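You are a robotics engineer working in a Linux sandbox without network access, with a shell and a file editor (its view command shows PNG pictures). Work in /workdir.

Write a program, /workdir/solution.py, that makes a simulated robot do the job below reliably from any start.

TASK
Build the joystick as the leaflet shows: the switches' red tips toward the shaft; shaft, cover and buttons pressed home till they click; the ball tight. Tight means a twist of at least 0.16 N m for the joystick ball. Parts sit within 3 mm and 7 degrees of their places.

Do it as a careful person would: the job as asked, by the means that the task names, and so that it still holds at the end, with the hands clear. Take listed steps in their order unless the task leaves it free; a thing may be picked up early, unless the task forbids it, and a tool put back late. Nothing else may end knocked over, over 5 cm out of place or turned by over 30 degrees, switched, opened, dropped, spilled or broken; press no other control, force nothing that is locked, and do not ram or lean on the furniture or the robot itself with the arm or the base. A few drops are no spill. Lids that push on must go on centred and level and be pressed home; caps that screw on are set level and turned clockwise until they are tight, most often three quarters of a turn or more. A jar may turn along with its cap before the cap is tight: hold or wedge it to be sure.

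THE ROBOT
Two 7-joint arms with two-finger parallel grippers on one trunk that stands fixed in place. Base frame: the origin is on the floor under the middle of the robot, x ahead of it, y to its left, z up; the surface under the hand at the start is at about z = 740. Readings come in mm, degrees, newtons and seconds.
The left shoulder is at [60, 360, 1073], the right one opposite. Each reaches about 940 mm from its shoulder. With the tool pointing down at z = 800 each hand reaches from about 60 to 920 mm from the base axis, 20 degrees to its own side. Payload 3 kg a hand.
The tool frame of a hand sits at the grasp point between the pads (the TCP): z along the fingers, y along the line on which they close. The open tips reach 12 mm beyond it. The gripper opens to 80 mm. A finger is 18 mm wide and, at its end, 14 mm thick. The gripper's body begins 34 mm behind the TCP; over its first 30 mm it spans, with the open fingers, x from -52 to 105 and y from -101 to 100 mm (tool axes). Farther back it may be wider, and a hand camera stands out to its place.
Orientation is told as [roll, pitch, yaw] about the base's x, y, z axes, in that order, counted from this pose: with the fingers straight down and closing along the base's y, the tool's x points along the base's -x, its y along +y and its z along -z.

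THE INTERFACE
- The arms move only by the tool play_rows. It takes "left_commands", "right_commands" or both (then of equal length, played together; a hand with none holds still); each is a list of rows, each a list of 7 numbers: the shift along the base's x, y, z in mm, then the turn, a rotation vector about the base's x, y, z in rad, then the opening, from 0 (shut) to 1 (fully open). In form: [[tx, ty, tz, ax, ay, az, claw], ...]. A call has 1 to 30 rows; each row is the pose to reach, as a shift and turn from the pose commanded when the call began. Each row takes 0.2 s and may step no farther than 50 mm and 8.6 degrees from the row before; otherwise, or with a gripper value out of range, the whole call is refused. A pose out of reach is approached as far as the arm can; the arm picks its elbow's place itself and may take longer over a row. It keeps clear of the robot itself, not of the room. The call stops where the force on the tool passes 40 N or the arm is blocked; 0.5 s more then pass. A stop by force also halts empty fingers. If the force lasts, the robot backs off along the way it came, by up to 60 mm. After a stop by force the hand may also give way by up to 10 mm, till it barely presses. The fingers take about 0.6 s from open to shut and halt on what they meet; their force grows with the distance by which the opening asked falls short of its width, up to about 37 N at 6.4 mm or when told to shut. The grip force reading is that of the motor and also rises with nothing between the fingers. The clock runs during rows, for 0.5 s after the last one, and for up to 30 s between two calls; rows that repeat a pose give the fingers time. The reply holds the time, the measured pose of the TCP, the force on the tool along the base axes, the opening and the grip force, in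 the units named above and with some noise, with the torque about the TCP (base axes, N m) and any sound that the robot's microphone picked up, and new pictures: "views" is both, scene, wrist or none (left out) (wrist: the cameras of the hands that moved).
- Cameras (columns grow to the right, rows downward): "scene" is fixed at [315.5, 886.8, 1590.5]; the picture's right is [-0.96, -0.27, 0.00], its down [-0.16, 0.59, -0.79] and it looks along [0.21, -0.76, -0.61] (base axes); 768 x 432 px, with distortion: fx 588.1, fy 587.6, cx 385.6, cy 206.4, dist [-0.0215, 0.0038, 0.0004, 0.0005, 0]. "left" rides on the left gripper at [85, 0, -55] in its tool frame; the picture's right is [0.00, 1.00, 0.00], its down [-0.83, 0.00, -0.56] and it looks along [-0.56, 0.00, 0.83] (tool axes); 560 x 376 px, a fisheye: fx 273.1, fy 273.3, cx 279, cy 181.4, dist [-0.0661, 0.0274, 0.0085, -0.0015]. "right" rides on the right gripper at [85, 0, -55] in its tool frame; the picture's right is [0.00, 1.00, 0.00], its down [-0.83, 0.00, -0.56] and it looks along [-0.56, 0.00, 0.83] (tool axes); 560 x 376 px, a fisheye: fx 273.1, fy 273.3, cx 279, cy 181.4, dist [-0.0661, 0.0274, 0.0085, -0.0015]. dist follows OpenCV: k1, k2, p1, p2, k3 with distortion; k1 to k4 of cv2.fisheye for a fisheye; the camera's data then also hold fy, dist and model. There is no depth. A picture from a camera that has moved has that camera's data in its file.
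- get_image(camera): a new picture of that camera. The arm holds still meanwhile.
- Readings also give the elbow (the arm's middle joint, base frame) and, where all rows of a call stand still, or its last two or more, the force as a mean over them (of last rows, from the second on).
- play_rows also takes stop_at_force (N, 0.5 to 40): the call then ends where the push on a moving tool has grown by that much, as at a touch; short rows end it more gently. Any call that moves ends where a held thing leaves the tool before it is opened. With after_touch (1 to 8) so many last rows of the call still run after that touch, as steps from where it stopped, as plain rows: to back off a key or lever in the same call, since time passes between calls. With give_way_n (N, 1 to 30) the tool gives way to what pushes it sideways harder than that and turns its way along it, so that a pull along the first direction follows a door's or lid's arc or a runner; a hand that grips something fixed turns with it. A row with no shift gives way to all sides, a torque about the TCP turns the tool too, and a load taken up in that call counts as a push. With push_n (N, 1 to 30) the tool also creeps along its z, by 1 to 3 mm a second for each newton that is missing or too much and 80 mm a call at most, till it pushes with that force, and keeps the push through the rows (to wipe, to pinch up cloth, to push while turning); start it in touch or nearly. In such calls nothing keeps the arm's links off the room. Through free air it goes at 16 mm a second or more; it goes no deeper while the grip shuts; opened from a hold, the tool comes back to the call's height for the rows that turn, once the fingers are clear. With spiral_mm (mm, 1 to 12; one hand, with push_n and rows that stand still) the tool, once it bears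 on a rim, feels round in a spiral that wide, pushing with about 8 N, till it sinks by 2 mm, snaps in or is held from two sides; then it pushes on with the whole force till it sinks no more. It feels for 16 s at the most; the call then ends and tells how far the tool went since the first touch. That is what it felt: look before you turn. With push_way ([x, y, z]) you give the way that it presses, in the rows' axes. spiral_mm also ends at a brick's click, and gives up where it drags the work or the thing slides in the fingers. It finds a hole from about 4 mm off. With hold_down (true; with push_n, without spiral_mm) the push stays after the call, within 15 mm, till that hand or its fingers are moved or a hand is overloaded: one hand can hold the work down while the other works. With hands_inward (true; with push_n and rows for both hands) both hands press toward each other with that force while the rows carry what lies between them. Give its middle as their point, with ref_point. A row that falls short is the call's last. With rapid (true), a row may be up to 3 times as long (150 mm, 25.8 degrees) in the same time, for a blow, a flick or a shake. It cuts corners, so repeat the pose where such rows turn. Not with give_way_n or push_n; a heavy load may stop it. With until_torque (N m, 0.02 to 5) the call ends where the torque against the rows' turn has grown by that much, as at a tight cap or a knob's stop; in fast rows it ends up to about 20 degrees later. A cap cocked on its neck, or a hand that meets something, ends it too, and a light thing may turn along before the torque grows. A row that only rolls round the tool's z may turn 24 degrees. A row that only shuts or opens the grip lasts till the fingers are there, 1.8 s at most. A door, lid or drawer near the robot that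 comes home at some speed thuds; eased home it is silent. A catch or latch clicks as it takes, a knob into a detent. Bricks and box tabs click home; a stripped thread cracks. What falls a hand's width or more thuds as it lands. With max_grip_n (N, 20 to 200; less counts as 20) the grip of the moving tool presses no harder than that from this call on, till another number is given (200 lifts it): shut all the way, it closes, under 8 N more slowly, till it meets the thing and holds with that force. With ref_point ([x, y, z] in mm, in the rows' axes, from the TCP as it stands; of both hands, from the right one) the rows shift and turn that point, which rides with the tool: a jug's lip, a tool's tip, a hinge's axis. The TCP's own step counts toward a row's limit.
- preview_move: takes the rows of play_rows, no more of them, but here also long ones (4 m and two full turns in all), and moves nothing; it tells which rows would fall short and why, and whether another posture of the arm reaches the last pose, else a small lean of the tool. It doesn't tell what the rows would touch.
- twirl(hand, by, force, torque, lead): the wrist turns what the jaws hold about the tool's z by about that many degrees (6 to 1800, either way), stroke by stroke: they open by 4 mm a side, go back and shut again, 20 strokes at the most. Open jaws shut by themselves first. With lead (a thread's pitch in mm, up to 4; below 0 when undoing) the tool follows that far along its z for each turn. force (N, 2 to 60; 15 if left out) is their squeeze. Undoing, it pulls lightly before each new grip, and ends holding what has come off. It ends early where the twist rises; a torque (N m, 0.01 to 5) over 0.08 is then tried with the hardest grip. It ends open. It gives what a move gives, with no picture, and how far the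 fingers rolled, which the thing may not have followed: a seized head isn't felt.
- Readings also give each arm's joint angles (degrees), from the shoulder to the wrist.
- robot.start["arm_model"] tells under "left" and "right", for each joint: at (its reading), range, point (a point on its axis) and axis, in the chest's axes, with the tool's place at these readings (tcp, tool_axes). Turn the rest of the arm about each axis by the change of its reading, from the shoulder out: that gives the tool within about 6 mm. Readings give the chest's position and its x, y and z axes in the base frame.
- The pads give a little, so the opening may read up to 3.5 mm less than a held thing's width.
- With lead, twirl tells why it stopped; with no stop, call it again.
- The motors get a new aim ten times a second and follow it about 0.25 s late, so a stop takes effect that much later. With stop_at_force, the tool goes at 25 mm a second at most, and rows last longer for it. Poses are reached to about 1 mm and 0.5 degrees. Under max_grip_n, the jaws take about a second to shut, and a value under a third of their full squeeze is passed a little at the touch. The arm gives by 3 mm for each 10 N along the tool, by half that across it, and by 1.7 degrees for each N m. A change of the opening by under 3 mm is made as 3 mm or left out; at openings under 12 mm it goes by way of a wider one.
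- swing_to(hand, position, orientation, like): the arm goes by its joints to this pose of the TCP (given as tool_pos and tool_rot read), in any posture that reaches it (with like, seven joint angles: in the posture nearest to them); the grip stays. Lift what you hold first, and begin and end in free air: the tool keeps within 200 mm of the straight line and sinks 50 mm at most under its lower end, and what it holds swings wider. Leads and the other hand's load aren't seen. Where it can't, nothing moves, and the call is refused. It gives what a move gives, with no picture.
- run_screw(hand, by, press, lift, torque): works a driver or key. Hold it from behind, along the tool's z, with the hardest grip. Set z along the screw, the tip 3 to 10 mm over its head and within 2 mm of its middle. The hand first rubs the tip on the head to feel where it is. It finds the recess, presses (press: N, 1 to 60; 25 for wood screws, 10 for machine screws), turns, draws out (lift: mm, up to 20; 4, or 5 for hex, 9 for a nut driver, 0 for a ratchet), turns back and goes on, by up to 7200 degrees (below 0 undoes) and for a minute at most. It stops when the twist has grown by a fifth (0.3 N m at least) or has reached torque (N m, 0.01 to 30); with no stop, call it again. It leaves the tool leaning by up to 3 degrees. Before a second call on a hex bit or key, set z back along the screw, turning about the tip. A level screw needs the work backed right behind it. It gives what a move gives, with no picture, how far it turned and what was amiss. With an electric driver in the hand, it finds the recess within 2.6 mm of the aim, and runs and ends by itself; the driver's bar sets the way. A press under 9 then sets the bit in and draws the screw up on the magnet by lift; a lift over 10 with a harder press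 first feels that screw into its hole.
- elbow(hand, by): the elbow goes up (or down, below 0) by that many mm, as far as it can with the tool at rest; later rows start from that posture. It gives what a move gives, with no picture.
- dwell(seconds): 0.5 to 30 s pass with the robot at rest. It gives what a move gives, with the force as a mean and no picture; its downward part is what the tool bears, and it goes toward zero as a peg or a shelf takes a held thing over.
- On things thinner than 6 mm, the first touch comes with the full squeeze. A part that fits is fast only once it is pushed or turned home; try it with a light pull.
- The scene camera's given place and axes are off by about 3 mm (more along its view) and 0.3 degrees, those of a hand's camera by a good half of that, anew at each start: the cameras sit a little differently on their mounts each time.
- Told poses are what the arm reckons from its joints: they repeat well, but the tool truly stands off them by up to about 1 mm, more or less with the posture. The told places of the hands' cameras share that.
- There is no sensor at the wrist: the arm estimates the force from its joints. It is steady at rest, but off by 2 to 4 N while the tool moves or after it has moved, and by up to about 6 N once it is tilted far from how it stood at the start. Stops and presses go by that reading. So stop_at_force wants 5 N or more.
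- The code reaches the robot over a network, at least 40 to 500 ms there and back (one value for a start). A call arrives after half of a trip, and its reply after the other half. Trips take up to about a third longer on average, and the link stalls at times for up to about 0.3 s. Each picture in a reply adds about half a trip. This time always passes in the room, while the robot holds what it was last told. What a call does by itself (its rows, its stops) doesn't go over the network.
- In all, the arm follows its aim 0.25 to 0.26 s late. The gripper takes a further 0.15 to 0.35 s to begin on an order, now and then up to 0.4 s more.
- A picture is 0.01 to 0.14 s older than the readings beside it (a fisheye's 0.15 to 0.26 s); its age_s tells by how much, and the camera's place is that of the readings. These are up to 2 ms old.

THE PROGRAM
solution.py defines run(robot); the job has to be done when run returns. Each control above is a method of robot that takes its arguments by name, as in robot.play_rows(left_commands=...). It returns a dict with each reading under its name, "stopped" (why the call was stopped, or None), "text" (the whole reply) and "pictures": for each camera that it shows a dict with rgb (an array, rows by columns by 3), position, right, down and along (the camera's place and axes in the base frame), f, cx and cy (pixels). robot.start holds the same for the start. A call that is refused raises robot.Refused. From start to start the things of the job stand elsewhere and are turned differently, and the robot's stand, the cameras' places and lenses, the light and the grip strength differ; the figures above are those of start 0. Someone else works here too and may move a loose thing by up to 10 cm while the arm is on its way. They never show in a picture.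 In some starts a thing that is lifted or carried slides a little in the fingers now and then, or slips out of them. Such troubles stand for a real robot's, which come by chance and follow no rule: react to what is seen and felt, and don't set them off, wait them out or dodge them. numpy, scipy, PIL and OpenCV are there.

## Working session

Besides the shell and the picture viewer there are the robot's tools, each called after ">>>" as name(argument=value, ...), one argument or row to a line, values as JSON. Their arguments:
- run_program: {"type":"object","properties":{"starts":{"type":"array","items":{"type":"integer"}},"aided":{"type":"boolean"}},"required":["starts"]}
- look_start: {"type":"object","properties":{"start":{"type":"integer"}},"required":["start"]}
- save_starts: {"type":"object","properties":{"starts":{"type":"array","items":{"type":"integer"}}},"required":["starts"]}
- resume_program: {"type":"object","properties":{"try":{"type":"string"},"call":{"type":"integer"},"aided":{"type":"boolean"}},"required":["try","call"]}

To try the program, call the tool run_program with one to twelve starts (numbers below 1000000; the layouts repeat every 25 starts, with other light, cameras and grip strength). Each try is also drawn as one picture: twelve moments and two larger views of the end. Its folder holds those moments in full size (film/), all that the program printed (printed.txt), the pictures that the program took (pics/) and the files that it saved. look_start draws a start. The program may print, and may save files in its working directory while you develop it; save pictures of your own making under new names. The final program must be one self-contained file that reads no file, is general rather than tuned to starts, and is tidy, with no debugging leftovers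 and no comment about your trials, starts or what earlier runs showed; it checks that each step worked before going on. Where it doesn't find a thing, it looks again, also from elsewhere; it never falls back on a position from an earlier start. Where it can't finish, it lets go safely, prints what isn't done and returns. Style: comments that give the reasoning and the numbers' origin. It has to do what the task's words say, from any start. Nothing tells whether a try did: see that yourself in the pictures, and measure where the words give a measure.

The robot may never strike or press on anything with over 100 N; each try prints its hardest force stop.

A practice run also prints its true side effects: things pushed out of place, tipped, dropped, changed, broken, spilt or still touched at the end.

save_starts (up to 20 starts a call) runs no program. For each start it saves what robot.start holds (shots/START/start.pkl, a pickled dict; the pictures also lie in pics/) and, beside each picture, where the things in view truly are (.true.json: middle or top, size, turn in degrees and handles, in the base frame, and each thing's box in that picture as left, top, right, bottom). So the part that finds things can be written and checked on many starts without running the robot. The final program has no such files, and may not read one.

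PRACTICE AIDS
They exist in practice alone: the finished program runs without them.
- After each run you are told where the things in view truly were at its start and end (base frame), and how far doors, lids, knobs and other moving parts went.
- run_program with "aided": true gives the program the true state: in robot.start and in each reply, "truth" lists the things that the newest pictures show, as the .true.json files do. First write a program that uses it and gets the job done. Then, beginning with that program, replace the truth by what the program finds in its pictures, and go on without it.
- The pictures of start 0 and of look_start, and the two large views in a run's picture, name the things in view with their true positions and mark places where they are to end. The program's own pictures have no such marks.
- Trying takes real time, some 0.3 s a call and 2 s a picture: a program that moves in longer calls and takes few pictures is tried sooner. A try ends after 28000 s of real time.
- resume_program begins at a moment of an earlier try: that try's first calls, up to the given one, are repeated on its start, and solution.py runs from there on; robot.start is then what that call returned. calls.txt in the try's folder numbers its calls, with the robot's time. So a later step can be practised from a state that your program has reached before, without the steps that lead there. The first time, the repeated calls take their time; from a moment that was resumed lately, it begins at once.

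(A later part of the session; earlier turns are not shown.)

>>> run_program(
  starts=[0,1,2,4,5,6,8],
  aided=true,
)

```text
start 0: the program ran to its end; ended at 285 s after 142 calls; force stops 0; side effects: none; picture: runs/028_start0/film.png
truly, at the start (base frame, mm): micro switch middle [641.0, -324.0, 745.0], turned 133.0 degrees; micro switch middle [498.0, -168.0, 745.0], turned -47.0 degrees; micro switch middle [612.0, 77.0, 745.0], turned -50.0 degrees; micro switch middle [747.0, -156.0, 745.0], turned 49.0 degrees; centring bush middle [774.0, -78.0, 747.0], turned -137.0 degrees; dust washer middle [702.0, -324.0, 752.0], turned -108.0 degrees; shaft sleeve middle [535.0, -407.0, 746.0], turned 177.0 degrees; joystick shaft middle [721.0, -264.0, 777.0], turned -108.0 degrees; joystick cover middle [757.0, 111.0, 763.0], turned 81.0 degrees; fire button middle [605.0, 16.0, 754.0], turned -77.0 degrees; fire button middle [536.0, 125.0, 754.0], turned 123.0 degrees; joystick ball middle [562.0, 214.0, 756.0], turned 61.0 degrees; blue adapter middle [600.0, 275.0, 748.0], turned -98.0 degrees; parts block middle [712.0, -294.0, 745.0], turned -108.0 degrees; screw tin middle [695.0, 275.0, 750.0], turned -70.0 degrees; joystick base middle [630.0, -130.0, 750.0], turned -90.0 degrees
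truly, at the end (base frame, mm): micro switch middle [641.0, -324.0, 745.0], turned 133.0 degrees; micro switch middle [498.0, -168.0, 745.0], turned -47.0 degrees; micro switch middle [612.0, 77.0, 745.0], turned -50.0 degrees; micro switch middle [747.0, -156.0, 745.0], turned 49.0 degrees; centring bush middle [774.0, -78.0, 747.0], turned -137.0 degrees; dust washer middle [702.0, -324.0, 752.0], turned -108.0 degrees; shaft sleeve middle [535.0, -407.0, 746.0], turned 177.0 degrees; joystick shaft middle [554.0, -268.0, 772.0], turned 25.0 degrees; joystick cover middle [757.0, 111.0, 763.0], turned 81.0 degrees; fire button middle [605.0, 16.0, 754.0], turned -77.0 degrees; fire button middle [536.0, 125.0, 754.0], turned 123.0 degrees; joystick ball middle [562.0, 214.0, 756.0], turned 61.0 degrees; joystick base middle [630.0, -130.0, 750.0], turned -90.0 degrees; white kit box inner wall middle [463.0, 460.0, 741.0], turned to 0.0 degrees (shut 90.0, open 0.0); parts block middle [712.0, -294.0, 745.0], turned -108.0 degrees; white kit box wall top middle [487.0, 460.0, 741.0], turned to -0.0 degrees (shut 90.0, open 0.0)
truly, parts that move: white kit box inner wall turns from 90 (shut) to 0 (open) degrees: 0 at the start, 0 to 0 on the way, 0 at the end; white kit box wall top turns from 90 (shut) to 0 (open) degrees: -0 at the start, -0 to -0 on the way, -0 at the end; white kit box right front ear turns from 90 (shut) to 0 (open) degrees: -0 at the start, -0 to -0 on the way, -0 at the end; white kit box front wall turns from 90 (shut) to 0 (open) degrees: -0 at the start, -0 to -0 on the way, -0 at the end; white kit box right side turns from 90 (shut) to 0 (open) degrees: 0 at the start, 0 to 0 on the way, 0 at the end
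RESULT shaft [([554.0, -268.0, 772.0], 0, 25.0)] ['shaft(553.7,-267.9,747.0 y6.4 t0.0 s0.77)']
clock 285 real 427 cpu 58

start 1: the program ran to its end; ended at 293 s after 142 calls; force stops 0; side effects: none; picture: runs/028_start1/film.png
truly, at the start (base frame, mm): micro switch middle [497.0, -432.0, 745.0], turned -42.0 degrees; micro switch middle [754.0, -389.0, 745.0], turned 109.0 degrees; micro switch middle [547.0, -528.0, 745.0], turned -7.0 degrees; micro switch middle [458.0, -178.0, 745.0], turned 8.0 degrees; centring bush middle [450.0, -436.0, 747.0], turned -112.0 degrees; dust washer middle [634.0, -423.0, 752.0], turned -97.0 degrees; shaft sleeve middle [531.0, -270.0, 746.0], turned 155.0 degrees; joystick shaft middle [641.0, -360.0, 777.0], turned -97.0 degrees; joystick cover middle [724.0, -32.0, 763.0], turned 25.0 degrees; fire button middle [516.0, -72.0, 754.0], turned 101.0 degrees; fire button middle [584.0, 98.0, 754.0], turned -107.0 degrees; joystick ball middle [472.0, -302.0, 756.0], turned 70.0 degrees; joystick base middle [630.0, -230.0, 750.0], turned -90.0 degrees; blue adapter middle [600.0, 175.0, 748.0], turned -98.0 degrees; white kit box right front ear middle [510.0, 252.0, 741.0], turned to -0.0 degrees (shut 90.0, open 0.0); screw tin middle [695.0, 175.0, 750.0], turned -70.0 degrees
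truly, at the end (base frame, mm): micro switch middle [497.0, -432.0, 745.0], turned -42.0 degrees; micro switch middle [754.0, -389.0, 745.0], turned 109.0 degrees; micro switch middle [547.0, -528.0, 745.0], turned -7.0 degrees; micro switch middle [500.0, -171.0, 745.0], turned 33.0 degrees; centring bush middle [450.0, -436.0, 747.0], turned -112.0 degrees; dust washer middle [634.0, -423.0, 752.0], turned -97.0 degrees; shaft sleeve middle [531.0, -270.0, 746.0], turned 155.0 degrees; joystick shaft middle [641.0, -360.0, 777.0], turned -97.0 degrees; joystick cover middle [724.0, -32.0, 763.0], turned 25.0 degrees; fire button middle [516.0, -72.0, 754.0], turned 101.0 degrees; fire button middle [584.0, 98.0, 754.0], turned -107.0 degrees; joystick ball middle [472.0, -302.0, 756.0], turned 70.0 degrees; joystick base middle [630.0, -230.0, 750.0], turned -90.0 degrees; parts block middle [637.0, -392.0, 745.0], turned -97.0 degrees; white kit box inner wall middle [463.0, 360.0, 741.0], turned to 0.0 degrees (shut 90.0, open 0.0); white kit box wall top middle [487.0, 360.0, 741.0], turned to -0.0 degrees (shut 90.0, open 0.0)
truly, parts that move: white kit box right front ear turns from 90 (shut) to 0 (open) degrees: -0 at the start, -0 to -0 on the way, -0 at the end; white kit box inner wall turns from 90 (shut) to 0 (open) degrees: 0 at the start, 0 to 0 on the way, 0 at the end; white kit box wall top turns from 90 (shut) to 0 (open) degrees: -0 at the start, -0 to -0 on the way, -0 at the end; white kit box front wall turns from 90 (shut) to 0 (open) degrees: -0 at the start, -0 to -0 on the way, -0 at the end; white kit box left front ear turns from 90 (shut) to 0 (open) degrees: -0 at the start, -0 to -0 on the way, -0 at the end; white kit box right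 side turns from 90 (shut) to 0 (open) degrees: 0 at the start, 0 to 0 on the way, 0 at the end
RESULT switch [([497.0, -432.0, 745.0], 0, -42.0), ([754.0, -389.0, 745.0], 0, 109.0), ([547.0, -528.0, 745.0], 0, -7.0), ([500.0, -171.0, 745.0], 0, 33.0)] ['switch(756.4,-390.4,740.0 y109.9 t0.0 s0.84)', 'switch(547.2,-531.2,740.0 y-6.0 t0.0 s0.80)', 'switch(495.2,-434.5,740.0 y-42.4 t0.0 s0.64)', 'switch(501.2,-173.0,740.0 y33.1 t0.0 s0.70)']
clock 292 real 441 cpu 61

start 2: the program ran to its end; ended at 496 s after 256 calls; force stops 0; side effects: none; picture: runs/028_start2/film.png
truly, at the start (base frame, mm): micro switch middle [583.0, -178.0, 745.0], turned -65.0 degrees; micro switch middle [542.0, -406.0, 745.0], turned 89.0 degrees; micro switch middle [556.0, -6.0, 745.0], turned 140.0 degrees; micro switch middle [506.0, -84.0, 745.0], turned -4.0 degrees; centring bush middle [657.0, 29.0, 747.0], turned 108.0 degrees; dust washer middle [639.0, -326.0, 752.0], turned -97.0 degrees; shaft sleeve middle [564.0, -355.0, 746.0], turned -15.0 degrees; joystick shaft middle [646.0, -263.0, 777.0], turned -97.0 degrees; joystick cover middle [729.0, 123.0, 763.0], turned -170.0 degrees; fire button middle [502.0, 127.0, 754.0], turned -66.0 degrees; fire button middle [531.0, -138.0, 754.0], turned 114.0 degrees; joystick ball middle [575.0, -257.0, 756.0], turned -15.0 degrees; parts block middle [643.0, -294.0, 745.0], turned -97.0 degrees; joystick base middle [680.0, -130.0, 750.0], turned -90.0 degrees; blue adapter middle [650.0, 275.0, 748.0], turned -98.0 degrees; white kit box right front ear middle [560.0, 352.0, 741.0], turned to -0.0 degrees (shut 90.0, open 0.0)
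truly, at the end (base frame, mm): micro switch middle [583.0, -178.0, 745.0], turned -65.0 degrees; micro switch middle [542.0, -406.0, 745.0], turned 89.0 degrees; micro switch middle [556.0, -6.0, 745.0], turned 140.0 degrees; micro switch middle [506.0, -84.0, 745.0], turned -4.0 degrees; centring bush middle [531.0, 59.0, 747.0], turned 135.0 degrees; dust washer middle [639.0, -326.0, 752.0], turned -97.0 degrees; shaft sleeve middle [564.0, -355.0, 746.0], turned -15.0 degrees; joystick shaft middle [646.0, -263.0, 777.0], turned -97.0 degrees; joystick cover middle [729.0, 123.0, 763.0], turned -170.0 degrees; fire button middle [502.0, 127.0, 754.0], turned -66.0 degrees; fire button middle [560.0, -121.0, 754.0], turned 34.0 degrees; joystick ball middle [575.0, -257.0, 756.0], turned -15.0 degrees; joystick base middle [680.0, -130.0, 750.0], turned -90.0 degrees; parts block middle [643.0, -294.0, 745.0], turned -97.0 degrees; white kit box inner wall middle [513.0, 460.0, 741.0], turned to 0.0 degrees (shut 90.0, open 0.0); white kit box wall top middle [538.0, 460.0, 741.0], turned to -0.0 degrees (shut 90.0, open 0.0)
truly, parts that move: white kit box right front ear turns from 90 (shut) to 0 (open) degrees: -0 at the start, -0 to -0 on the way, -0 at the end; white kit box inner wall turns from 90 (shut) to 0 (open) degrees: 0 at the start, 0 to 0 on the way, 0 at the end; white kit box wall top turns from 90 (shut) to 0 (open) degrees: -0 at the start, -0 to -0 on the way, -0 at the end; white kit box right side turns from 90 (shut) to 0 (open) degrees: 0 at the start, 0 to 0 on the way, 0 at the end
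RESULT bush [([531.0, 59.0, 747.0], 180, 135.0)] ['bush(530.6,58.9,739.9 y0.0 t0.0 s0.78)']
clock 496 real 700 cpu 96

start 4: the program ran to its end; ended at 349 s after 207 calls; force stops 0; side effects: none; picture: runs/028_start4/film.png
truly, at the start (base frame, mm): micro switch middle [582.0, -174.0, 745.0], turned -47.0 degrees; micro switch middle [540.0, -76.0, 745.0], turned 116.0 degrees; micro switch middle [809.0, -383.0, 745.0], turned 120.0 degrees; micro switch middle [585.0, -251.0, 745.0], turned -137.0 degrees; centring bush middle [553.0, -308.0, 747.0], turned 143.0 degrees; dust washer middle [629.0, -470.0, 752.0], turned -113.0 degrees; shaft sleeve middle [524.0, -432.0, 746.0], turned 165.0 degrees; joystick shaft middle [653.0, -412.0, 777.0], turned -113.0 degrees; joystick cover middle [727.0, 2.0, 763.0], turned -90.0 degrees; fire button middle [495.0, 39.0, 754.0], turned -5.0 degrees; fire button middle [488.0, -54.0, 754.0], turned -138.0 degrees; joystick ball middle [506.0, -148.0, 756.0], turned -139.0 degrees; blue adapter middle [650.0, 175.0, 748.0], turned -98.0 degrees; joystick base middle [680.0, -230.0, 750.0], turned -90.0 degrees; screw tin middle [745.0, 175.0, 750.0], turned -70.0 degrees; white kit box right front ear middle [560.0, 252.0, 741.0], turned to -0.0 degrees (shut 90.0, open 0.0)
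truly, at the end (base frame, mm): micro switch middle [582.0, -174.0, 745.0], turned -47.0 degrees; micro switch middle [540.0, -76.0, 745.0], turned 116.0 degrees; micro switch middle [809.0, -383.0, 745.0], turned 120.0 degrees; micro switch middle [585.0, -251.0, 745.0], turned -137.0 degrees; centring bush middle [553.0, -308.0, 747.0], turned 143.0 degrees; dust washer middle [741.0, -460.0, 741.0], turned 0.0 degrees; shaft sleeve middle [535.0, -481.0, 746.0], turned -75.0 degrees; joystick shaft middle [653.0, -412.0, 777.0], turned -113.0 degrees; joystick cover middle [727.0, 2.0, 763.0], turned -90.0 degrees; fire button middle [495.0, 39.0, 754.0], turned -5.0 degrees; fire button middle [488.0, -54.0, 754.0], turned -138.0 degrees; joystick ball middle [506.0, -148.0, 756.0], turned -139.0 degrees; joystick base middle [680.0, -230.0, 750.0], turned -90.0 degrees; parts block middle [641.0, -441.0, 745.0], turned -113.0 degrees; white kit box inner wall middle [513.0, 360.0, 741.0], turned to 0.0 degrees (shut 90.0, open 0.0); white kit box wall top middle [538.0, 360.0, 741.0], turned to -0.0 degrees (shut 90.0, open 0.0)
truly, parts that move: white kit box right front ear turns from 90 (shut) to 0 (open) degrees: -0 at the start, -0 to -0 on the way, -0 at the end; white kit box inner wall turns from 90 (shut) to 0 (open) degrees: 0 at the start, 0 to 0 on the way, 0 at the end; white kit box wall top turns from 90 (shut) to 0 (open) degrees: -0 at the start, -0 to -0 on the way, -0 at the end; white kit box front wall turns from 90 (shut) to 0 (open) degrees: -0 at the start, -0 to -0 on the way, -0 at the end; white kit box left front ear turns from 90 (shut) to 0 (open) degrees: -0 at the start, -0 to -0 on the way, -0 at the end; white kit box right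 side turns from 90 (shut) to 0 (open) degrees: 0 at the start, 0 to 0 on the way, 0 at the end
RESULT sleeve [([535.0, -481.0, 746.0], 0, -75.0)] ['sleeve(535.6,-481.2,740.2 y0.0 t0.0 s0.58)']
clock 349 real 500 cpu 53

start 5: the program ran to its end; ended at 261 s after 145 calls; force stops 2, the hardest at 40 N; side effects: none; picture: runs/028_start5/film.png
truly, at the start (base frame, mm): micro switch middle [740.0, -508.0, 745.0], turned -44.0 degrees; micro switch middle [525.0, -157.0, 745.0], turned 131.0 degrees; micro switch middle [523.0, -261.0, 745.0], turned -98.0 degrees; micro switch middle [440.0, -233.0, 745.0], turned 143.0 degrees; centring bush middle [446.0, -422.0, 747.0], turned 138.0 degrees; dust washer middle [695.0, -422.0, 752.0], turned -94.0 degrees; shaft sleeve middle [637.0, -538.0, 746.0], turned 43.0 degrees; joystick shaft middle [699.0, -359.0, 777.0], turned -94.0 degrees; joystick cover middle [598.0, 48.0, 763.0], turned -178.0 degrees; fire button middle [671.0, -102.0, 754.0], turned 35.0 degrees; fire button middle [577.0, -103.0, 754.0], turned 99.0 degrees; joystick ball middle [738.0, -238.0, 756.0], turned 36.0 degrees; blue adapter middle [600.0, 175.0, 748.0], turned -98.0 degrees; joystick base middle [630.0, -230.0, 750.0], turned -90.0 degrees
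truly, at the end (base frame, mm): micro switch middle [740.0, -508.0, 745.0], turned -44.0 degrees; micro switch middle [525.0, -157.0, 745.0], turned 131.0 degrees; micro switch middle [533.0, -301.0, 745.0], turned -98.0 degrees; micro switch middle [440.0, -233.0, 745.0], turned 143.0 degrees; centring bush middle [446.0, -422.0, 747.0], turned 138.0 degrees; dust washer middle [695.0, -422.0, 752.0], turned -94.0 degrees; shaft sleeve middle [637.0, -538.0, 746.0], turned 43.0 degrees; joystick shaft middle [699.0, -359.0, 777.0], turned -94.0 degrees; joystick cover middle [635.0, 42.0, 763.0], turned -178.0 degrees; fire button middle [713.0, -112.0, 754.0], turned 35.0 degrees; fire button middle [577.0, -103.0, 754.0], turned 99.0 degrees; joystick ball middle [738.0, -238.0, 756.0], turned 36.0 degrees; parts block middle [697.0, -391.0, 745.0], turned -94.0 degrees; joystick base middle [630.0, -230.0, 750.0], turned -90.0 degrees; white kit box inner wall middle [463.0, 360.0, 741.0], turned to 0.0 degrees (shut 90.0, open 0.0); white kit box wall top middle [487.0, 360.0, 741.0], turned to -0.0 degrees (shut 90.0, open 0.0)
truly, parts that move: white kit box inner wall turns from 90 (shut) to 0 (open) degrees: 0 at the start, 0 to 0 on the way, 0 at the end; white kit box wall top turns from 90 (shut) to 0 (open) degrees: -0 at the start, -0 to -0 on the way, -0 at the end; white kit box front wall turns from 90 (shut) to 0 (open) degrees: -0 at the start, -0 to -0 on the way, -0 at the end; white kit box left front ear turns from 90 (shut) to 0 (open) degrees: -0 at the start, -0 to -0 on the way, -0 at the end; white kit box right side turns from 90 (shut) to 0 (open) degrees: 0 at the start, 0 to 0 on the way, 0 at the end; white kit box right back ear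 turns from 90 (shut) to 0 (open) degrees: 0 at the start, 0 to 0 on the way, 0 at the end; white kit box right front ear turns from 90 (shut) to 0 (open) degrees: -0 at the start, -0 to -0 on the way, -0 at the end
  TRUTH ([446.0, -422.0, 747.0], 0, 138.0) is bush(446.6,-421.9,740.2 y-0.3 t0.0 s0.80)
clock 261 real 374 cpu 42

start 6: the program ran to its end; ended at 145 s after 67 calls; force stops 0; side effects: stick shaft is still touched; picture: runs/028_start6/film.png
truly, at the start (base frame, mm): micro switch middle [417.0, -83.0, 745.0], turned -117.0 degrees; micro switch middle [526.0, -281.0, 745.0], turned -54.0 degrees; micro switch middle [766.0, -305.0, 745.0], turned 173.0 degrees; micro switch middle [714.0, -340.0, 745.0], turned -67.0 degrees; centring bush middle [791.0, -201.0, 747.0], turned 1.0 degrees; dust washer middle [638.0, -447.0, 752.0], turned -74.0 degrees; shaft sleeve middle [499.0, -228.0, 746.0], turned 25.0 degrees; joystick shaft middle [621.0, -386.0, 777.0], turned -74.0 degrees; joystick cover middle [560.0, 36.0, 763.0], turned 94.0 degrees; fire button middle [440.0, 30.0, 754.0], turned 134.0 degrees; fire button middle [483.0, -432.0, 754.0], turned 51.0 degrees; joystick ball middle [681.0, -87.0, 756.0], turned -1.0 degrees; blue adapter middle [600.0, 175.0, 748.0], turned -98.0 degrees; screw tin middle [695.0, 175.0, 750.0], turned -70.0 degrees; white kit box right front ear middle [510.0, 252.0, 741.0], turned to -0.0 degrees (shut 90.0, open 0.0); white kit box right side middle [608.0, 252.0, 741.0], turned to 0.0 degrees (shut 90.0, open 0.0)
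truly, at the end (base frame, mm): micro switch middle [417.0, -83.0, 745.0], turned -117.0 degrees; micro switch middle [526.0, -281.0, 745.0], turned -54.0 degrees; micro switch middle [766.0, -305.0, 745.0], turned 173.0 degrees; micro switch middle [714.0, -340.0, 745.0], turned -67.0 degrees; centring bush middle [791.0, -201.0, 747.0], turned 1.0 degrees; dust washer middle [638.0, -447.0, 752.0], turned -74.0 degrees; shaft sleeve middle [499.0, -228.0, 746.0], turned 25.0 degrees; joystick shaft middle [600.0, -251.0, 943.0], turned -29.0 degrees; joystick cover middle [560.0, 36.0, 763.0], turned 94.0 degrees; fire button middle [440.0, 30.0, 754.0], turned 134.0 degrees; fire button middle [483.0, -432.0, 754.0], turned 51.0 degrees; joystick ball middle [681.0, -87.0, 756.0], turned -1.0 degrees; joystick base middle [630.0, -230.0, 750.0], turned -90.0 degrees; parts block middle [630.0, -416.0, 745.0], turned -74.0 degrees; white kit box inner wall middle [463.0, 360.0, 741.0], turned to 0.0 degrees (shut 90.0, open 0.0); leaflet middle [932.0, -270.0, 873.0], turned -90.0 degrees
truly, parts that move: white kit box right front ear turns from 90 (shut) to 0 (open) degrees: -0 at the start, -0 to -0 on the way, -0 at the end; white kit box right side turns from 90 (shut) to 0 (open) degrees: 0 at the start, 0 to 0 on the way, 0 at the end; white kit box inner wall turns from 90 (shut) to 0 (open) degrees: 0 at the start, 0 to 0 on the way, 0 at the end; white kit box wall top turns from 90 (shut) to 0 (open) degrees: -0 at the start, -0 to -0 on the way, -0 at the end; white kit box front wall turns from 90 (shut) to 0 (open) degrees: -0 at the start, -0 to -0 on the way, -0 at the end; white kit box left front ear turns from 90 (shut) to 0 (open) degrees: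 -0 at the start, -0 to -0 on the way, -0 at the end

clock 144 real 244 cpu 27

start 8: the program ran to its end; ended at 378 s after 201 calls; force stops 0; side effects: none; picture: runs/028_start8/film.png
truly, at the start (base frame, mm): micro switch middle [646.0, -295.0, 745.0], turned 118.0 degrees; micro switch middle [454.0, -183.0, 745.0], turned -57.0 degrees; micro switch middle [778.0, -397.0, 745.0], turned 151.0 degrees; micro switch middle [468.0, -471.0, 745.0], turned 1.0 degrees; centring bush middle [503.0, -387.0, 747.0], turned -26.0 degrees; dust washer middle [582.0, -416.0, 752.0], turned -103.0 degrees; shaft sleeve middle [710.0, -383.0, 746.0], turned -17.0 degrees; joystick shaft middle [596.0, -355.0, 777.0], turned -103.0 degrees; joystick cover middle [700.0, 11.0, 763.0], turned -165.0 degrees; fire button middle [502.0, 84.0, 754.0], turned -149.0 degrees; fire button middle [473.0, -6.0, 754.0], turned 2.0 degrees; joystick ball middle [518.0, -89.0, 756.0], turned 50.0 degrees; joystick base middle [630.0, -180.0, 750.0], turned -90.0 degrees; parts block middle [589.0, -385.0, 745.0], turned -103.0 degrees; blue adapter middle [600.0, 225.0, 748.0], turned -98.0 degrees; screw tin middle [695.0, 225.0, 750.0], turned -70.0 degrees
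truly, at the end (base frame, mm): micro switch middle [646.0, -295.0, 745.0], turned 118.0 degrees; micro switch middle [454.0, -183.0, 745.0], turned -57.0 degrees; micro switch middle [778.0, -397.0, 745.0], turned 151.0 degrees; micro switch middle [468.0, -471.0, 745.0], turned 1.0 degrees; centring bush middle [503.0, -387.0, 747.0], turned -26.0 degrees; dust washer middle [582.0, -416.0, 752.0], turned -103.0 degrees; shaft sleeve middle [710.0, -383.0, 746.0], turned -17.0 degrees; joystick shaft middle [596.0, -355.0, 777.0], turned -103.0 degrees; joystick cover middle [700.0, 11.0, 763.0], turned -165.0 degrees; fire button middle [502.0, 84.0, 754.0], turned -149.0 degrees; fire button middle [473.0, -6.0, 754.0], turned 2.0 degrees; joystick ball middle [525.0, -66.0, 756.0], turned -86.0 degrees; joystick base middle [630.0, -180.0, 750.0], turned -90.0 degrees; parts block middle [589.0, -385.0, 745.0], turned -103.0 degrees; white kit box inner wall middle [463.0, 410.0, 741.0], turned to 0.0 degrees (shut 90.0, open 0.0); white kit box wall top middle [487.0, 410.0, 741.0], turned to -0.0 degrees (shut 90.0, open 0.0)
truly, parts that move: white kit box inner wall turns from 90 (shut) to 0 (open) degrees: 0 at the start, 0 to 0 on the way, 0 at the end; white kit box wall top turns from 90 (shut) to 0 (open) degrees: -0 at the start, -0 to -0 on the way, -0 at the end; white kit box front wall turns from 90 (shut) to 0 (open) degrees: -0 at the start, -0 to -0 on the way, -0 at the end; white kit box right front ear turns from 90 (shut) to 0 (open) degrees: -0 at the start, -0 to -0 on the way, -0 at the end; white kit box right side turns from 90 (shut) to 0 (open) degrees: 0 at the start, 0 to 0 on the way, 0 at the end
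RESULT ball [([525.0, -66.0, 756.0], 0, -86.0)] ['ball(526.0,-65.9,740.6 y121.4 t0.0 s1.00)']
clock 378 real 547 cpu 59
```

```bash
cd /workdir; ls; ls runs | tail -20; wc -l src/*.py; cat dev/build.sh; cat dev/tail.py; cat dev/exp.py
```

```text
dev
gal
lay.py
m.png
m2.png
pics
runs
shots
solution.py
src
src_023
src_027
start0
026_start9
027_start27
027_start28
027_start29
027_start30
027_start31
027_start33
027_start36
027_start37
027_start41
027_start43
027_start44
027_start46
028_start0
028_start1
028_start2
028_start4
028_start5
028_start6
028_start8
   142 src/a_geometry.py
   212 src/b_parts.py
   237 src/c_vision.py
    96 src/d_finding.py
   143 src/d_strays.py
   169 src/e_arm.py
   119 src/f_bench.py
   324 src/g_planning.py
   565 src/h_job.py
  2007 total
#!/bin/bash
cd /workdir; cat src/[a-y]_*.py > dev/main.py; cat dev/main.py dev/tail.py > solution.py


# ---- debugging tail
import builtins, pickle, time, traceback
_f = open('log.txt', 'w'); _views = []; _state = {'clock': 0}
def print(*a):
    builtins.print(*a, file=_f, flush=True)
def _s(a):
    if isinstance(a, Thing): return f'{a.kind.name}({a.pose.p[0]:.1f},{a.pose.p[1]:.1f},{a.pose.p[2]:.1f} y{a.pose.yaw:.1f} t{a.pose.tilt:.1f} s{a.score:.2f})'
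    if isinstance(a, np.ndarray): return str(a.round(2).tolist())
    if isinstance(a, (float, np.floating)): return f'{a:.2f}'
    return str(a)
def trace(tag, *a):
    if len(a) >= 2 and isinstance(a[0], Thing) and isinstance(a[1], Thing):
        ax = a[2] if len(a) > 2 else np.eye(3)
        d = a[1].pose.step_to(a[0].pose); d[:3] = a[0].middle - a[1].middle
        print(f' {_state["clock"]:.0f} v{len(_views)-1} {tag}', _s(a[0]), 'd', _s(d[:3] @ ax), _s(np.degrees(d[3:] @ ax).round(1)))
        if _views: _views[-1][-1].append((tag, a[0].kind.name, a[0].pose.R, a[0].pose.p, a[0].score))
    else: print(f' {_state["clock"]:.0f} v{len(_views)-1} {tag}', *map(_s, a))
class _Spy:
    def __init__(s, robot): s.r = robot; s.n = 0; s.start = robot.start; s.Refused = robot.Refused
    def __getattr__(s, name):
        def call(**k):
            r = getattr(s.r, name)(**k); s.n += 1
            _state['clock'] = r.get('clock', _state['clock'])
            extra = [l for l in r['text'].split('\n') if l.startswith(('heard', 'fingers', 'strokes'))]
            if name == 'dwell': pass
            elif name != 'get_image':
                side = k.get('hand') or ('left' if 'left_commands' in k else 'right')
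                builtins.print(s.n, name, side[0], r.get('clock'), r.get(side + '_tool_pos'), r.get(side + '_tool_rot'), r.get(side + '_width'), r.get(side + '_contact_force'), r.get(side + '_moment'), 'E', r.get(side + '_elbow'), r.get(side + '_joint angles'), {a: b for a, b in k.items() if 'commands' not in a and a != 'views'}, r['stopped'], extra, file=_c, flush=True)
                if extra or (r['stopped'] and 'changed by as much' not in r['stopped']): print(f'   #{s.n}', name, (r['stopped'] or '')[:150], *extra)
            elif r.get('truth'): _state['truth'] = r['truth']
            return r
        return call
_c = open('calls.log', 'w')
_look = Arm.look
def _look2(self):
    self.settle()
    picture = self.robot.get_image(camera=self.side)['pictures'][self.side]
    _views.append((self.robot.n, picture, (self.mount.R, self.mount.p), (self.tool.R, self.tool.p), self.width, _state.get('truth'), []))
    return View(picture, self.mount, self.tool, self.width, self.held)
Arm.look = _look2
_install = Job.install
def _install2(self, seat):
    print(f'== {seat.name} #{self.robot.n} t={_state["clock"]:.0f}')
    b = self.bench
    _state.setdefault('saves', {})[self.robot.n] = dict(seat=seat.name, table=b.table, corner=b.corner, clutter=b.clutter[::2, ::2].astype(np.float16), mat=b.mat[::2, ::2], things=[(t.kind.name, t.pose.R, t.pose.p, t.seated) for t in b.things], mount=(self.right.mount.R, self.right.mount.p))
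    _install(self, seat)
Job.install = _install2
_run = run
def run(robot):
    t0 = time.time()
    try: _run(_Spy(robot))
    except Exception: print(traceback.format_exc())
    print(f'clock {_state["clock"]:.0f} real {time.time() - t0:.0f} cpu {time.process_time():.0f}')
    pickle.dump((_views, _state.get('saves')), open('views.pkl', 'wb'))
    builtins.print(''.join(open('log.txt').readlines()[-2:]))
_POS = [[518.2, -429.0, 1051.7],[415.6, -486.3, 1077.9],[594.2, -350.2, 1008.3],[414.5, -435.8, 985.5],[404.8, -458.0, 1078.1],[351.9, -383.0, 1072.4],[462.5, -350.3, 1075.5],[482.5, -393.1, 1047.3],[366.7, -432.6, 1063.0],[526.2, -298.0, 1086.5],[375.9, -388.1, 1010.5],[485.8, -477.3, 990.3],[489.4, -354.2, 1025.8],[404.1, -464.5, 1023.1],[529.1, -300.8, 1053.5],[561.1, -377.8, 988.8],[485.5, -400.8, 1083.3],[458.5, -280.9, 986.3],[499.2, -413.3, 1056.7],[540.5, -326.1, 990.7],[465.8, -414.0, 1081.2],[403.5, -366.9, 1049.5],[543.4, -416.9, 1012.5],[459.6, -516.8, 991.4],[423.1, -368.6, 978.9]]
_NAMES = {SWITCH: 'micro switch', BUSH: 'centring bush', WASHER: 'dust washer', SLEEVE: 'shaft sleeve', SHAFT: 'joystick shaft', COVER: 'joystick cover', BUTTON: 'fire button', BALL: 'joystick ball'}
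def _which(robot): return int(np.argmin(np.linalg.norm(np.array(_POS) - robot.start['right_tool_pos'], axis=1)))
def _truth(kind, near=None):
    ts = [(t['centre'], t['tilt'], t['yaw']) for t in _state['truth'] if t['name'] == _NAMES[kind]]
    return ts if near is None or not ts else min(ts, key=lambda t: apart(t[0], near))
_examine = Job.examine
def _examine2(self, kind, place):
    t = _examine(self, kind, place); print('  TRUTH', _truth(kind, place), 'is', _s(t) if t else None); return t
Job.examine = _examine2
def _take(job, kind):
    def go():
        job.tuck_elbow()
        for _ in range(2):
            things = sorted(job.bench.loose(kind), key=lambda t: apart(t.middle, job.right.shoulder))
            g = next((g for g in job.ways_to_take(things[0]) if g.arm is job.right), None)
            if g: job.pick(g); return g
            job.fetch(things[0])
    return job.persist('take', go)
def _drop(job, kind, lean, height=3):
    print('== drop', kind.name, lean, '#%d' % job.robot.n)
    g = _take(job, kind); arm = job.right
    R = facing(0, lean) @ arm.held.pose.R
    place = free_place(job.bench, arm, Thing(kind, arm.tool @ arm.held.pose), arm.held.pose, g.grip, arm, R)
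    job.travel(arm, place @ arm.held.pose.inverse + Z * height)
    lost = Thing(kind, arm.tool @ arm.held.pose); arm.held = None; arm.set_opening(arm.width + 25)
    first = [Trouble('drop', lost, np.inf)]
    def step():
        if first: raise first.pop()
    job.persist('drop', step)
    job.tuck_elbow(); job.look_from(job.bench.base.middle + (-150, 0, 330), 15)
    print('RESULT', kind.name, _truth(kind), [_s(t) for t in job.bench.loose(kind)])
def _show(job, kind):
    print('== show', kind.name, '#%d' % job.robot.n)
    _take(job, kind); i = len(_views); job.show_underside(); print('SHOWN', i, len(_views), _s(job.right.held.pose.p), job.right.held.pose.yaw, _truth(kind))
    _state.setdefault('saves', {})[('show', kind.name)] = (i, job.right.held.pose.R, job.right.held.pose.p, job.right.tool.R, job.right.tool.p)
    job.put_back(job.right)
def _drag(job, kind):
    print('== drag', kind.name, '#%d' % job.robot.n)
    t = job.bench.loose(kind)[0]; print('from', _s(t)); t = job.drag(t)
    if t: job.examine_again(t)
def _flat(job):
    print('== washer', '#%d' % job.robot.n)
    for _ in range(3):
        _take(job, WASHER); print('held', job.right.width, _s(job.right.held.pose.p)); job.put_back(job.right)
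def _try(f, job, *a):
    try: f(job, *a)
    except Exception: print(traceback.format_exc()[-700:])
```

```bash
cd /workdir; for s in 6 5 8; do echo == $s; tail -40 runs/028_start$s/log.txt | cut -c1-250; done
```

```text
== 6
== show shaft #45
 113 v12 again shaft(621.2,-385.7,751.1 y0.0 t0.0 s0.73) d [0.51, 0.13, 0.0] [0.0, 0.0, 0.0]
 116 v13 again shaft(621.0,-385.9,751.1 y0.0 t0.0 s0.81) d [-0.2, -0.15, 0.0] [0.0, 0.0, 0.0]
 116 v13 again block(620.5,-385.9,740.1 y-74.6 t0.0 s0.81) d [-0.39, -0.22, 0.0] [0.0, 0.0, -0.9]
   #64 play_rows stopped in row 11 (right hand): the arm was blocked (forearm on something outside); the commanded pose is now the measured one
y", line 2111, in _try
    try: f(job, *a)
         ~^^^^^^^^^
  File "solution.py", line 2099, in _show
    _take(job, kind); i = len(_views); job.show_underside(); print('SHOWN', i, len(_views), _s(job.right.held.pose.p), job.right.held.pose.yaw, _truth(kind))
                                       ~~~~~~~~~~~~~~~~~~^^
  File "solution.py", line 1766, in show_underside
    right.move(SHOW)
    ~~~~~~~~~~^^^^^^
  File "solution.py", line 957, in move
    raise Trouble(f'the {self.side} arm was stopped: {self.stopped}')
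<run_path>.Trouble: the right arm was stopped: stopped in row 11 (right hand): the arm was blocked (forearm on something outside); the commanded pose is now the measured one

== show ball #65
~~~~~^^^^^^^^^^^^^^
  File "solution.py", line 983, in swing
    self.note(self.robot.swing_to(hand=self.side, position=pose.p.tolist(),
              ~~~~~~~~~~~~~~~~~~~^^^^^^^^^^^^^^^^^^^^^^^^^^^^^^^^^^^^^^^^^^
                                  orientation=angles.tolist(), like=list(joints)))
                                  ^^^^^^^^^^^^^^^^^^^^^^^^^^^^^^^^^^^^^^^^^^^^^^^
  File "solution.py", line 2031, in call
    r = getattr(s.r, name)(**k); s.n += 1
           ~~~~~~~~~~~~^^
Refused: it found no way there; nothing moved

clock 144 real 244 cpu 27
== 5
== drag cover #45
from cover(622.4,49.3,740.2 y-178.0 t0.0 s0.99)
 103 v12 again cover(622.4,48.5,740.2 y-178.1 t0.0 s0.89) d [0.04, -0.72, 0.0] [0.0, 0.0, -0.1]
 114 v12 drag right cover(665.9,36.9,740.2 y-178.1 t0.0 s0.99) [43.47, -11.65, 0.0]
 141 v16 examined cover(659.6,43.7,740.4 y-177.6 t0.3 s0.92)
  TRUTH ([635.0, 42.0, 763.0], 0, -178.0) is cover(659.5,43.6,740.2 y-177.6 t0.0 s0.92)
== drag switch #72
from switch(521.0,-260.7,740.2 y-97.1 t0.0 s0.96)
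 150 v17 again switch(521.7,-261.0,740.2 y-97.0 t0.0 s0.90) d [0.78, -0.31, 0.0] [0.0, 0.0, 0.1]
   #80 play_rows stopped in row 17 (right hand): the force on the tool passed its limit at 40 N (the readings are from after the stop); the commanded pose is now the m
 159 v17 drag right switch(533.4,-304.4,740.2 y-97.0 t0.0 s0.96) [11.65, -43.47, 0.0]
 183 v21 examined switch(531.6,-300.4,741.5 y-97.4 t0.6 s0.76)
  TRUTH ([533.0, -301.0, 745.0], 0, -98.0) is switch(531.7,-300.4,740.2 y-97.4 t0.0 s0.76)
== drag button #96
from button(671.0,-100.8,740.2 y0.0 t0.0 s0.90)
 190 v22 again button(671.3,-101.3,740.2 y0.0 t0.0 s0.85) d [0.25, -0.45, 0.0] [0.0, 0.0, 0.0]
 200 v22 drag right button(714.7,-112.9,740.2 y0.0 t0.0 s0.90) [43.47, -11.65, 0.0]
 225 v26 examined button(713.6,-111.7,740.6 y-12.0 t0.2 s0.56)
  TRUTH ([713.0, -112.0, 754.0], 0, 35.0) is button(713.5,-111.8,740.2 y-12.0 t0.0 s0.56)
== drag bush #121
from bush(446.2,-421.5,740.2 y0.0 t0.0 s0.87)
 230 v27 again bush(446.6,-421.8,740.2 y0.0 t0.0 s0.71) d [0.41, -0.31, 0.0] [0.0, 0.0, 0.0]
   #129 play_rows stopped in row 4 (right hand): the force on the tool passed its limit at 40 N (the readings are from after the stop); the commanded pose is now the me
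 237 v27 drag right bush(490.0,-433.5,740.2 y0.0 t0.0 s0.87) [43.47, -11.65, 0.0]
 261 v31 examined bush(446.5,-421.7,740.7 y-0.3 t2.1 s0.80)
  TRUTH ([446.0, -422.0, 747.0], 0, 138.0) is bush(446.6,-421.9,740.2 y-0.3 t0.0 s0.80)
clock 261 real 374 cpu 42
== 8
== drop ball 50 #45
 111 v12 again ball(517.3,-89.9,740.6 y0.0 t0.0 s0.96) d [0.22, 0.44, 0.0] [0.0, 0.0, 0.0]
 114 v13 again ball(517.5,-89.8,740.6 y0.0 t0.0 s0.68) d [0.24, 0.07, 0.0] [0.0, 0.0, 0.0]
drop: drop
 212 v24 examined ball(504.2,-88.2,742.5 y0.0 t0.0 s0.78)
 212 v24 note hole 0.06
  TRUTH ([504.0, -88.0, 757.0], 43, -150.0) is ball(504.2,-88.2,740.6 y0.0 t0.0 s0.78)
 220 v25 again ball(504.5,-88.1,740.6 y0.0 t0.0 s0.77) d [0.34, 0.1, 0.0] [0.0, 0.0, 0.0]
 223 v26 again ball(504.6,-88.2,740.6 y0.0 t0.0 s0.72) d [0.07, -0.07, 0.0] [0.0, 0.0, 0.0]
 256 v28 note hole 1.07
 267 v28 fetch right ball(510.2,-80.5,744.5 y128.9 t41.5 s1.00) 25 33.30 [510.07, -80.59, 740.68] 0.49
 274 v29 again ball(510.6,-80.9,744.5 y128.9 t41.5 s0.77) d [0.39, -0.4, 0.0] [-0.0, 0.0, 0.0]
 277 v30 again ball(510.3,-81.0,744.5 y128.9 t41.5 s0.60) d [-0.32, -0.07, 0.0] [-0.0, 0.0, 0.0]
 319 v34 examined ball(509.7,-81.5,741.3 y0.0 t0.0 s0.80)
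 319 v34 note hole 0.05
  TRUTH ([510.0, -81.0, 756.0], 0, -116.0) is ball(509.7,-81.5,740.6 y0.0 t0.0 s0.80)
 326 v35 again ball(509.9,-81.5,740.6 y0.0 t0.0 s1.00) d [0.25, -0.01, 0.0] [0.0, 0.0, 0.0]
 329 v36 again ball(509.9,-81.4,740.6 y0.0 t0.0 s0.89) d [0.03, 0.07, 0.0] [0.0, 0.0, 0.0]
 361 v38 note hole 1.44
RESULT ball [([525.0, -66.0, 756.0], 0, -86.0)] ['ball(526.0,-65.9,740.6 y121.4 t0.0 s1.00)']
clock 378 real 547 cpu 59
```

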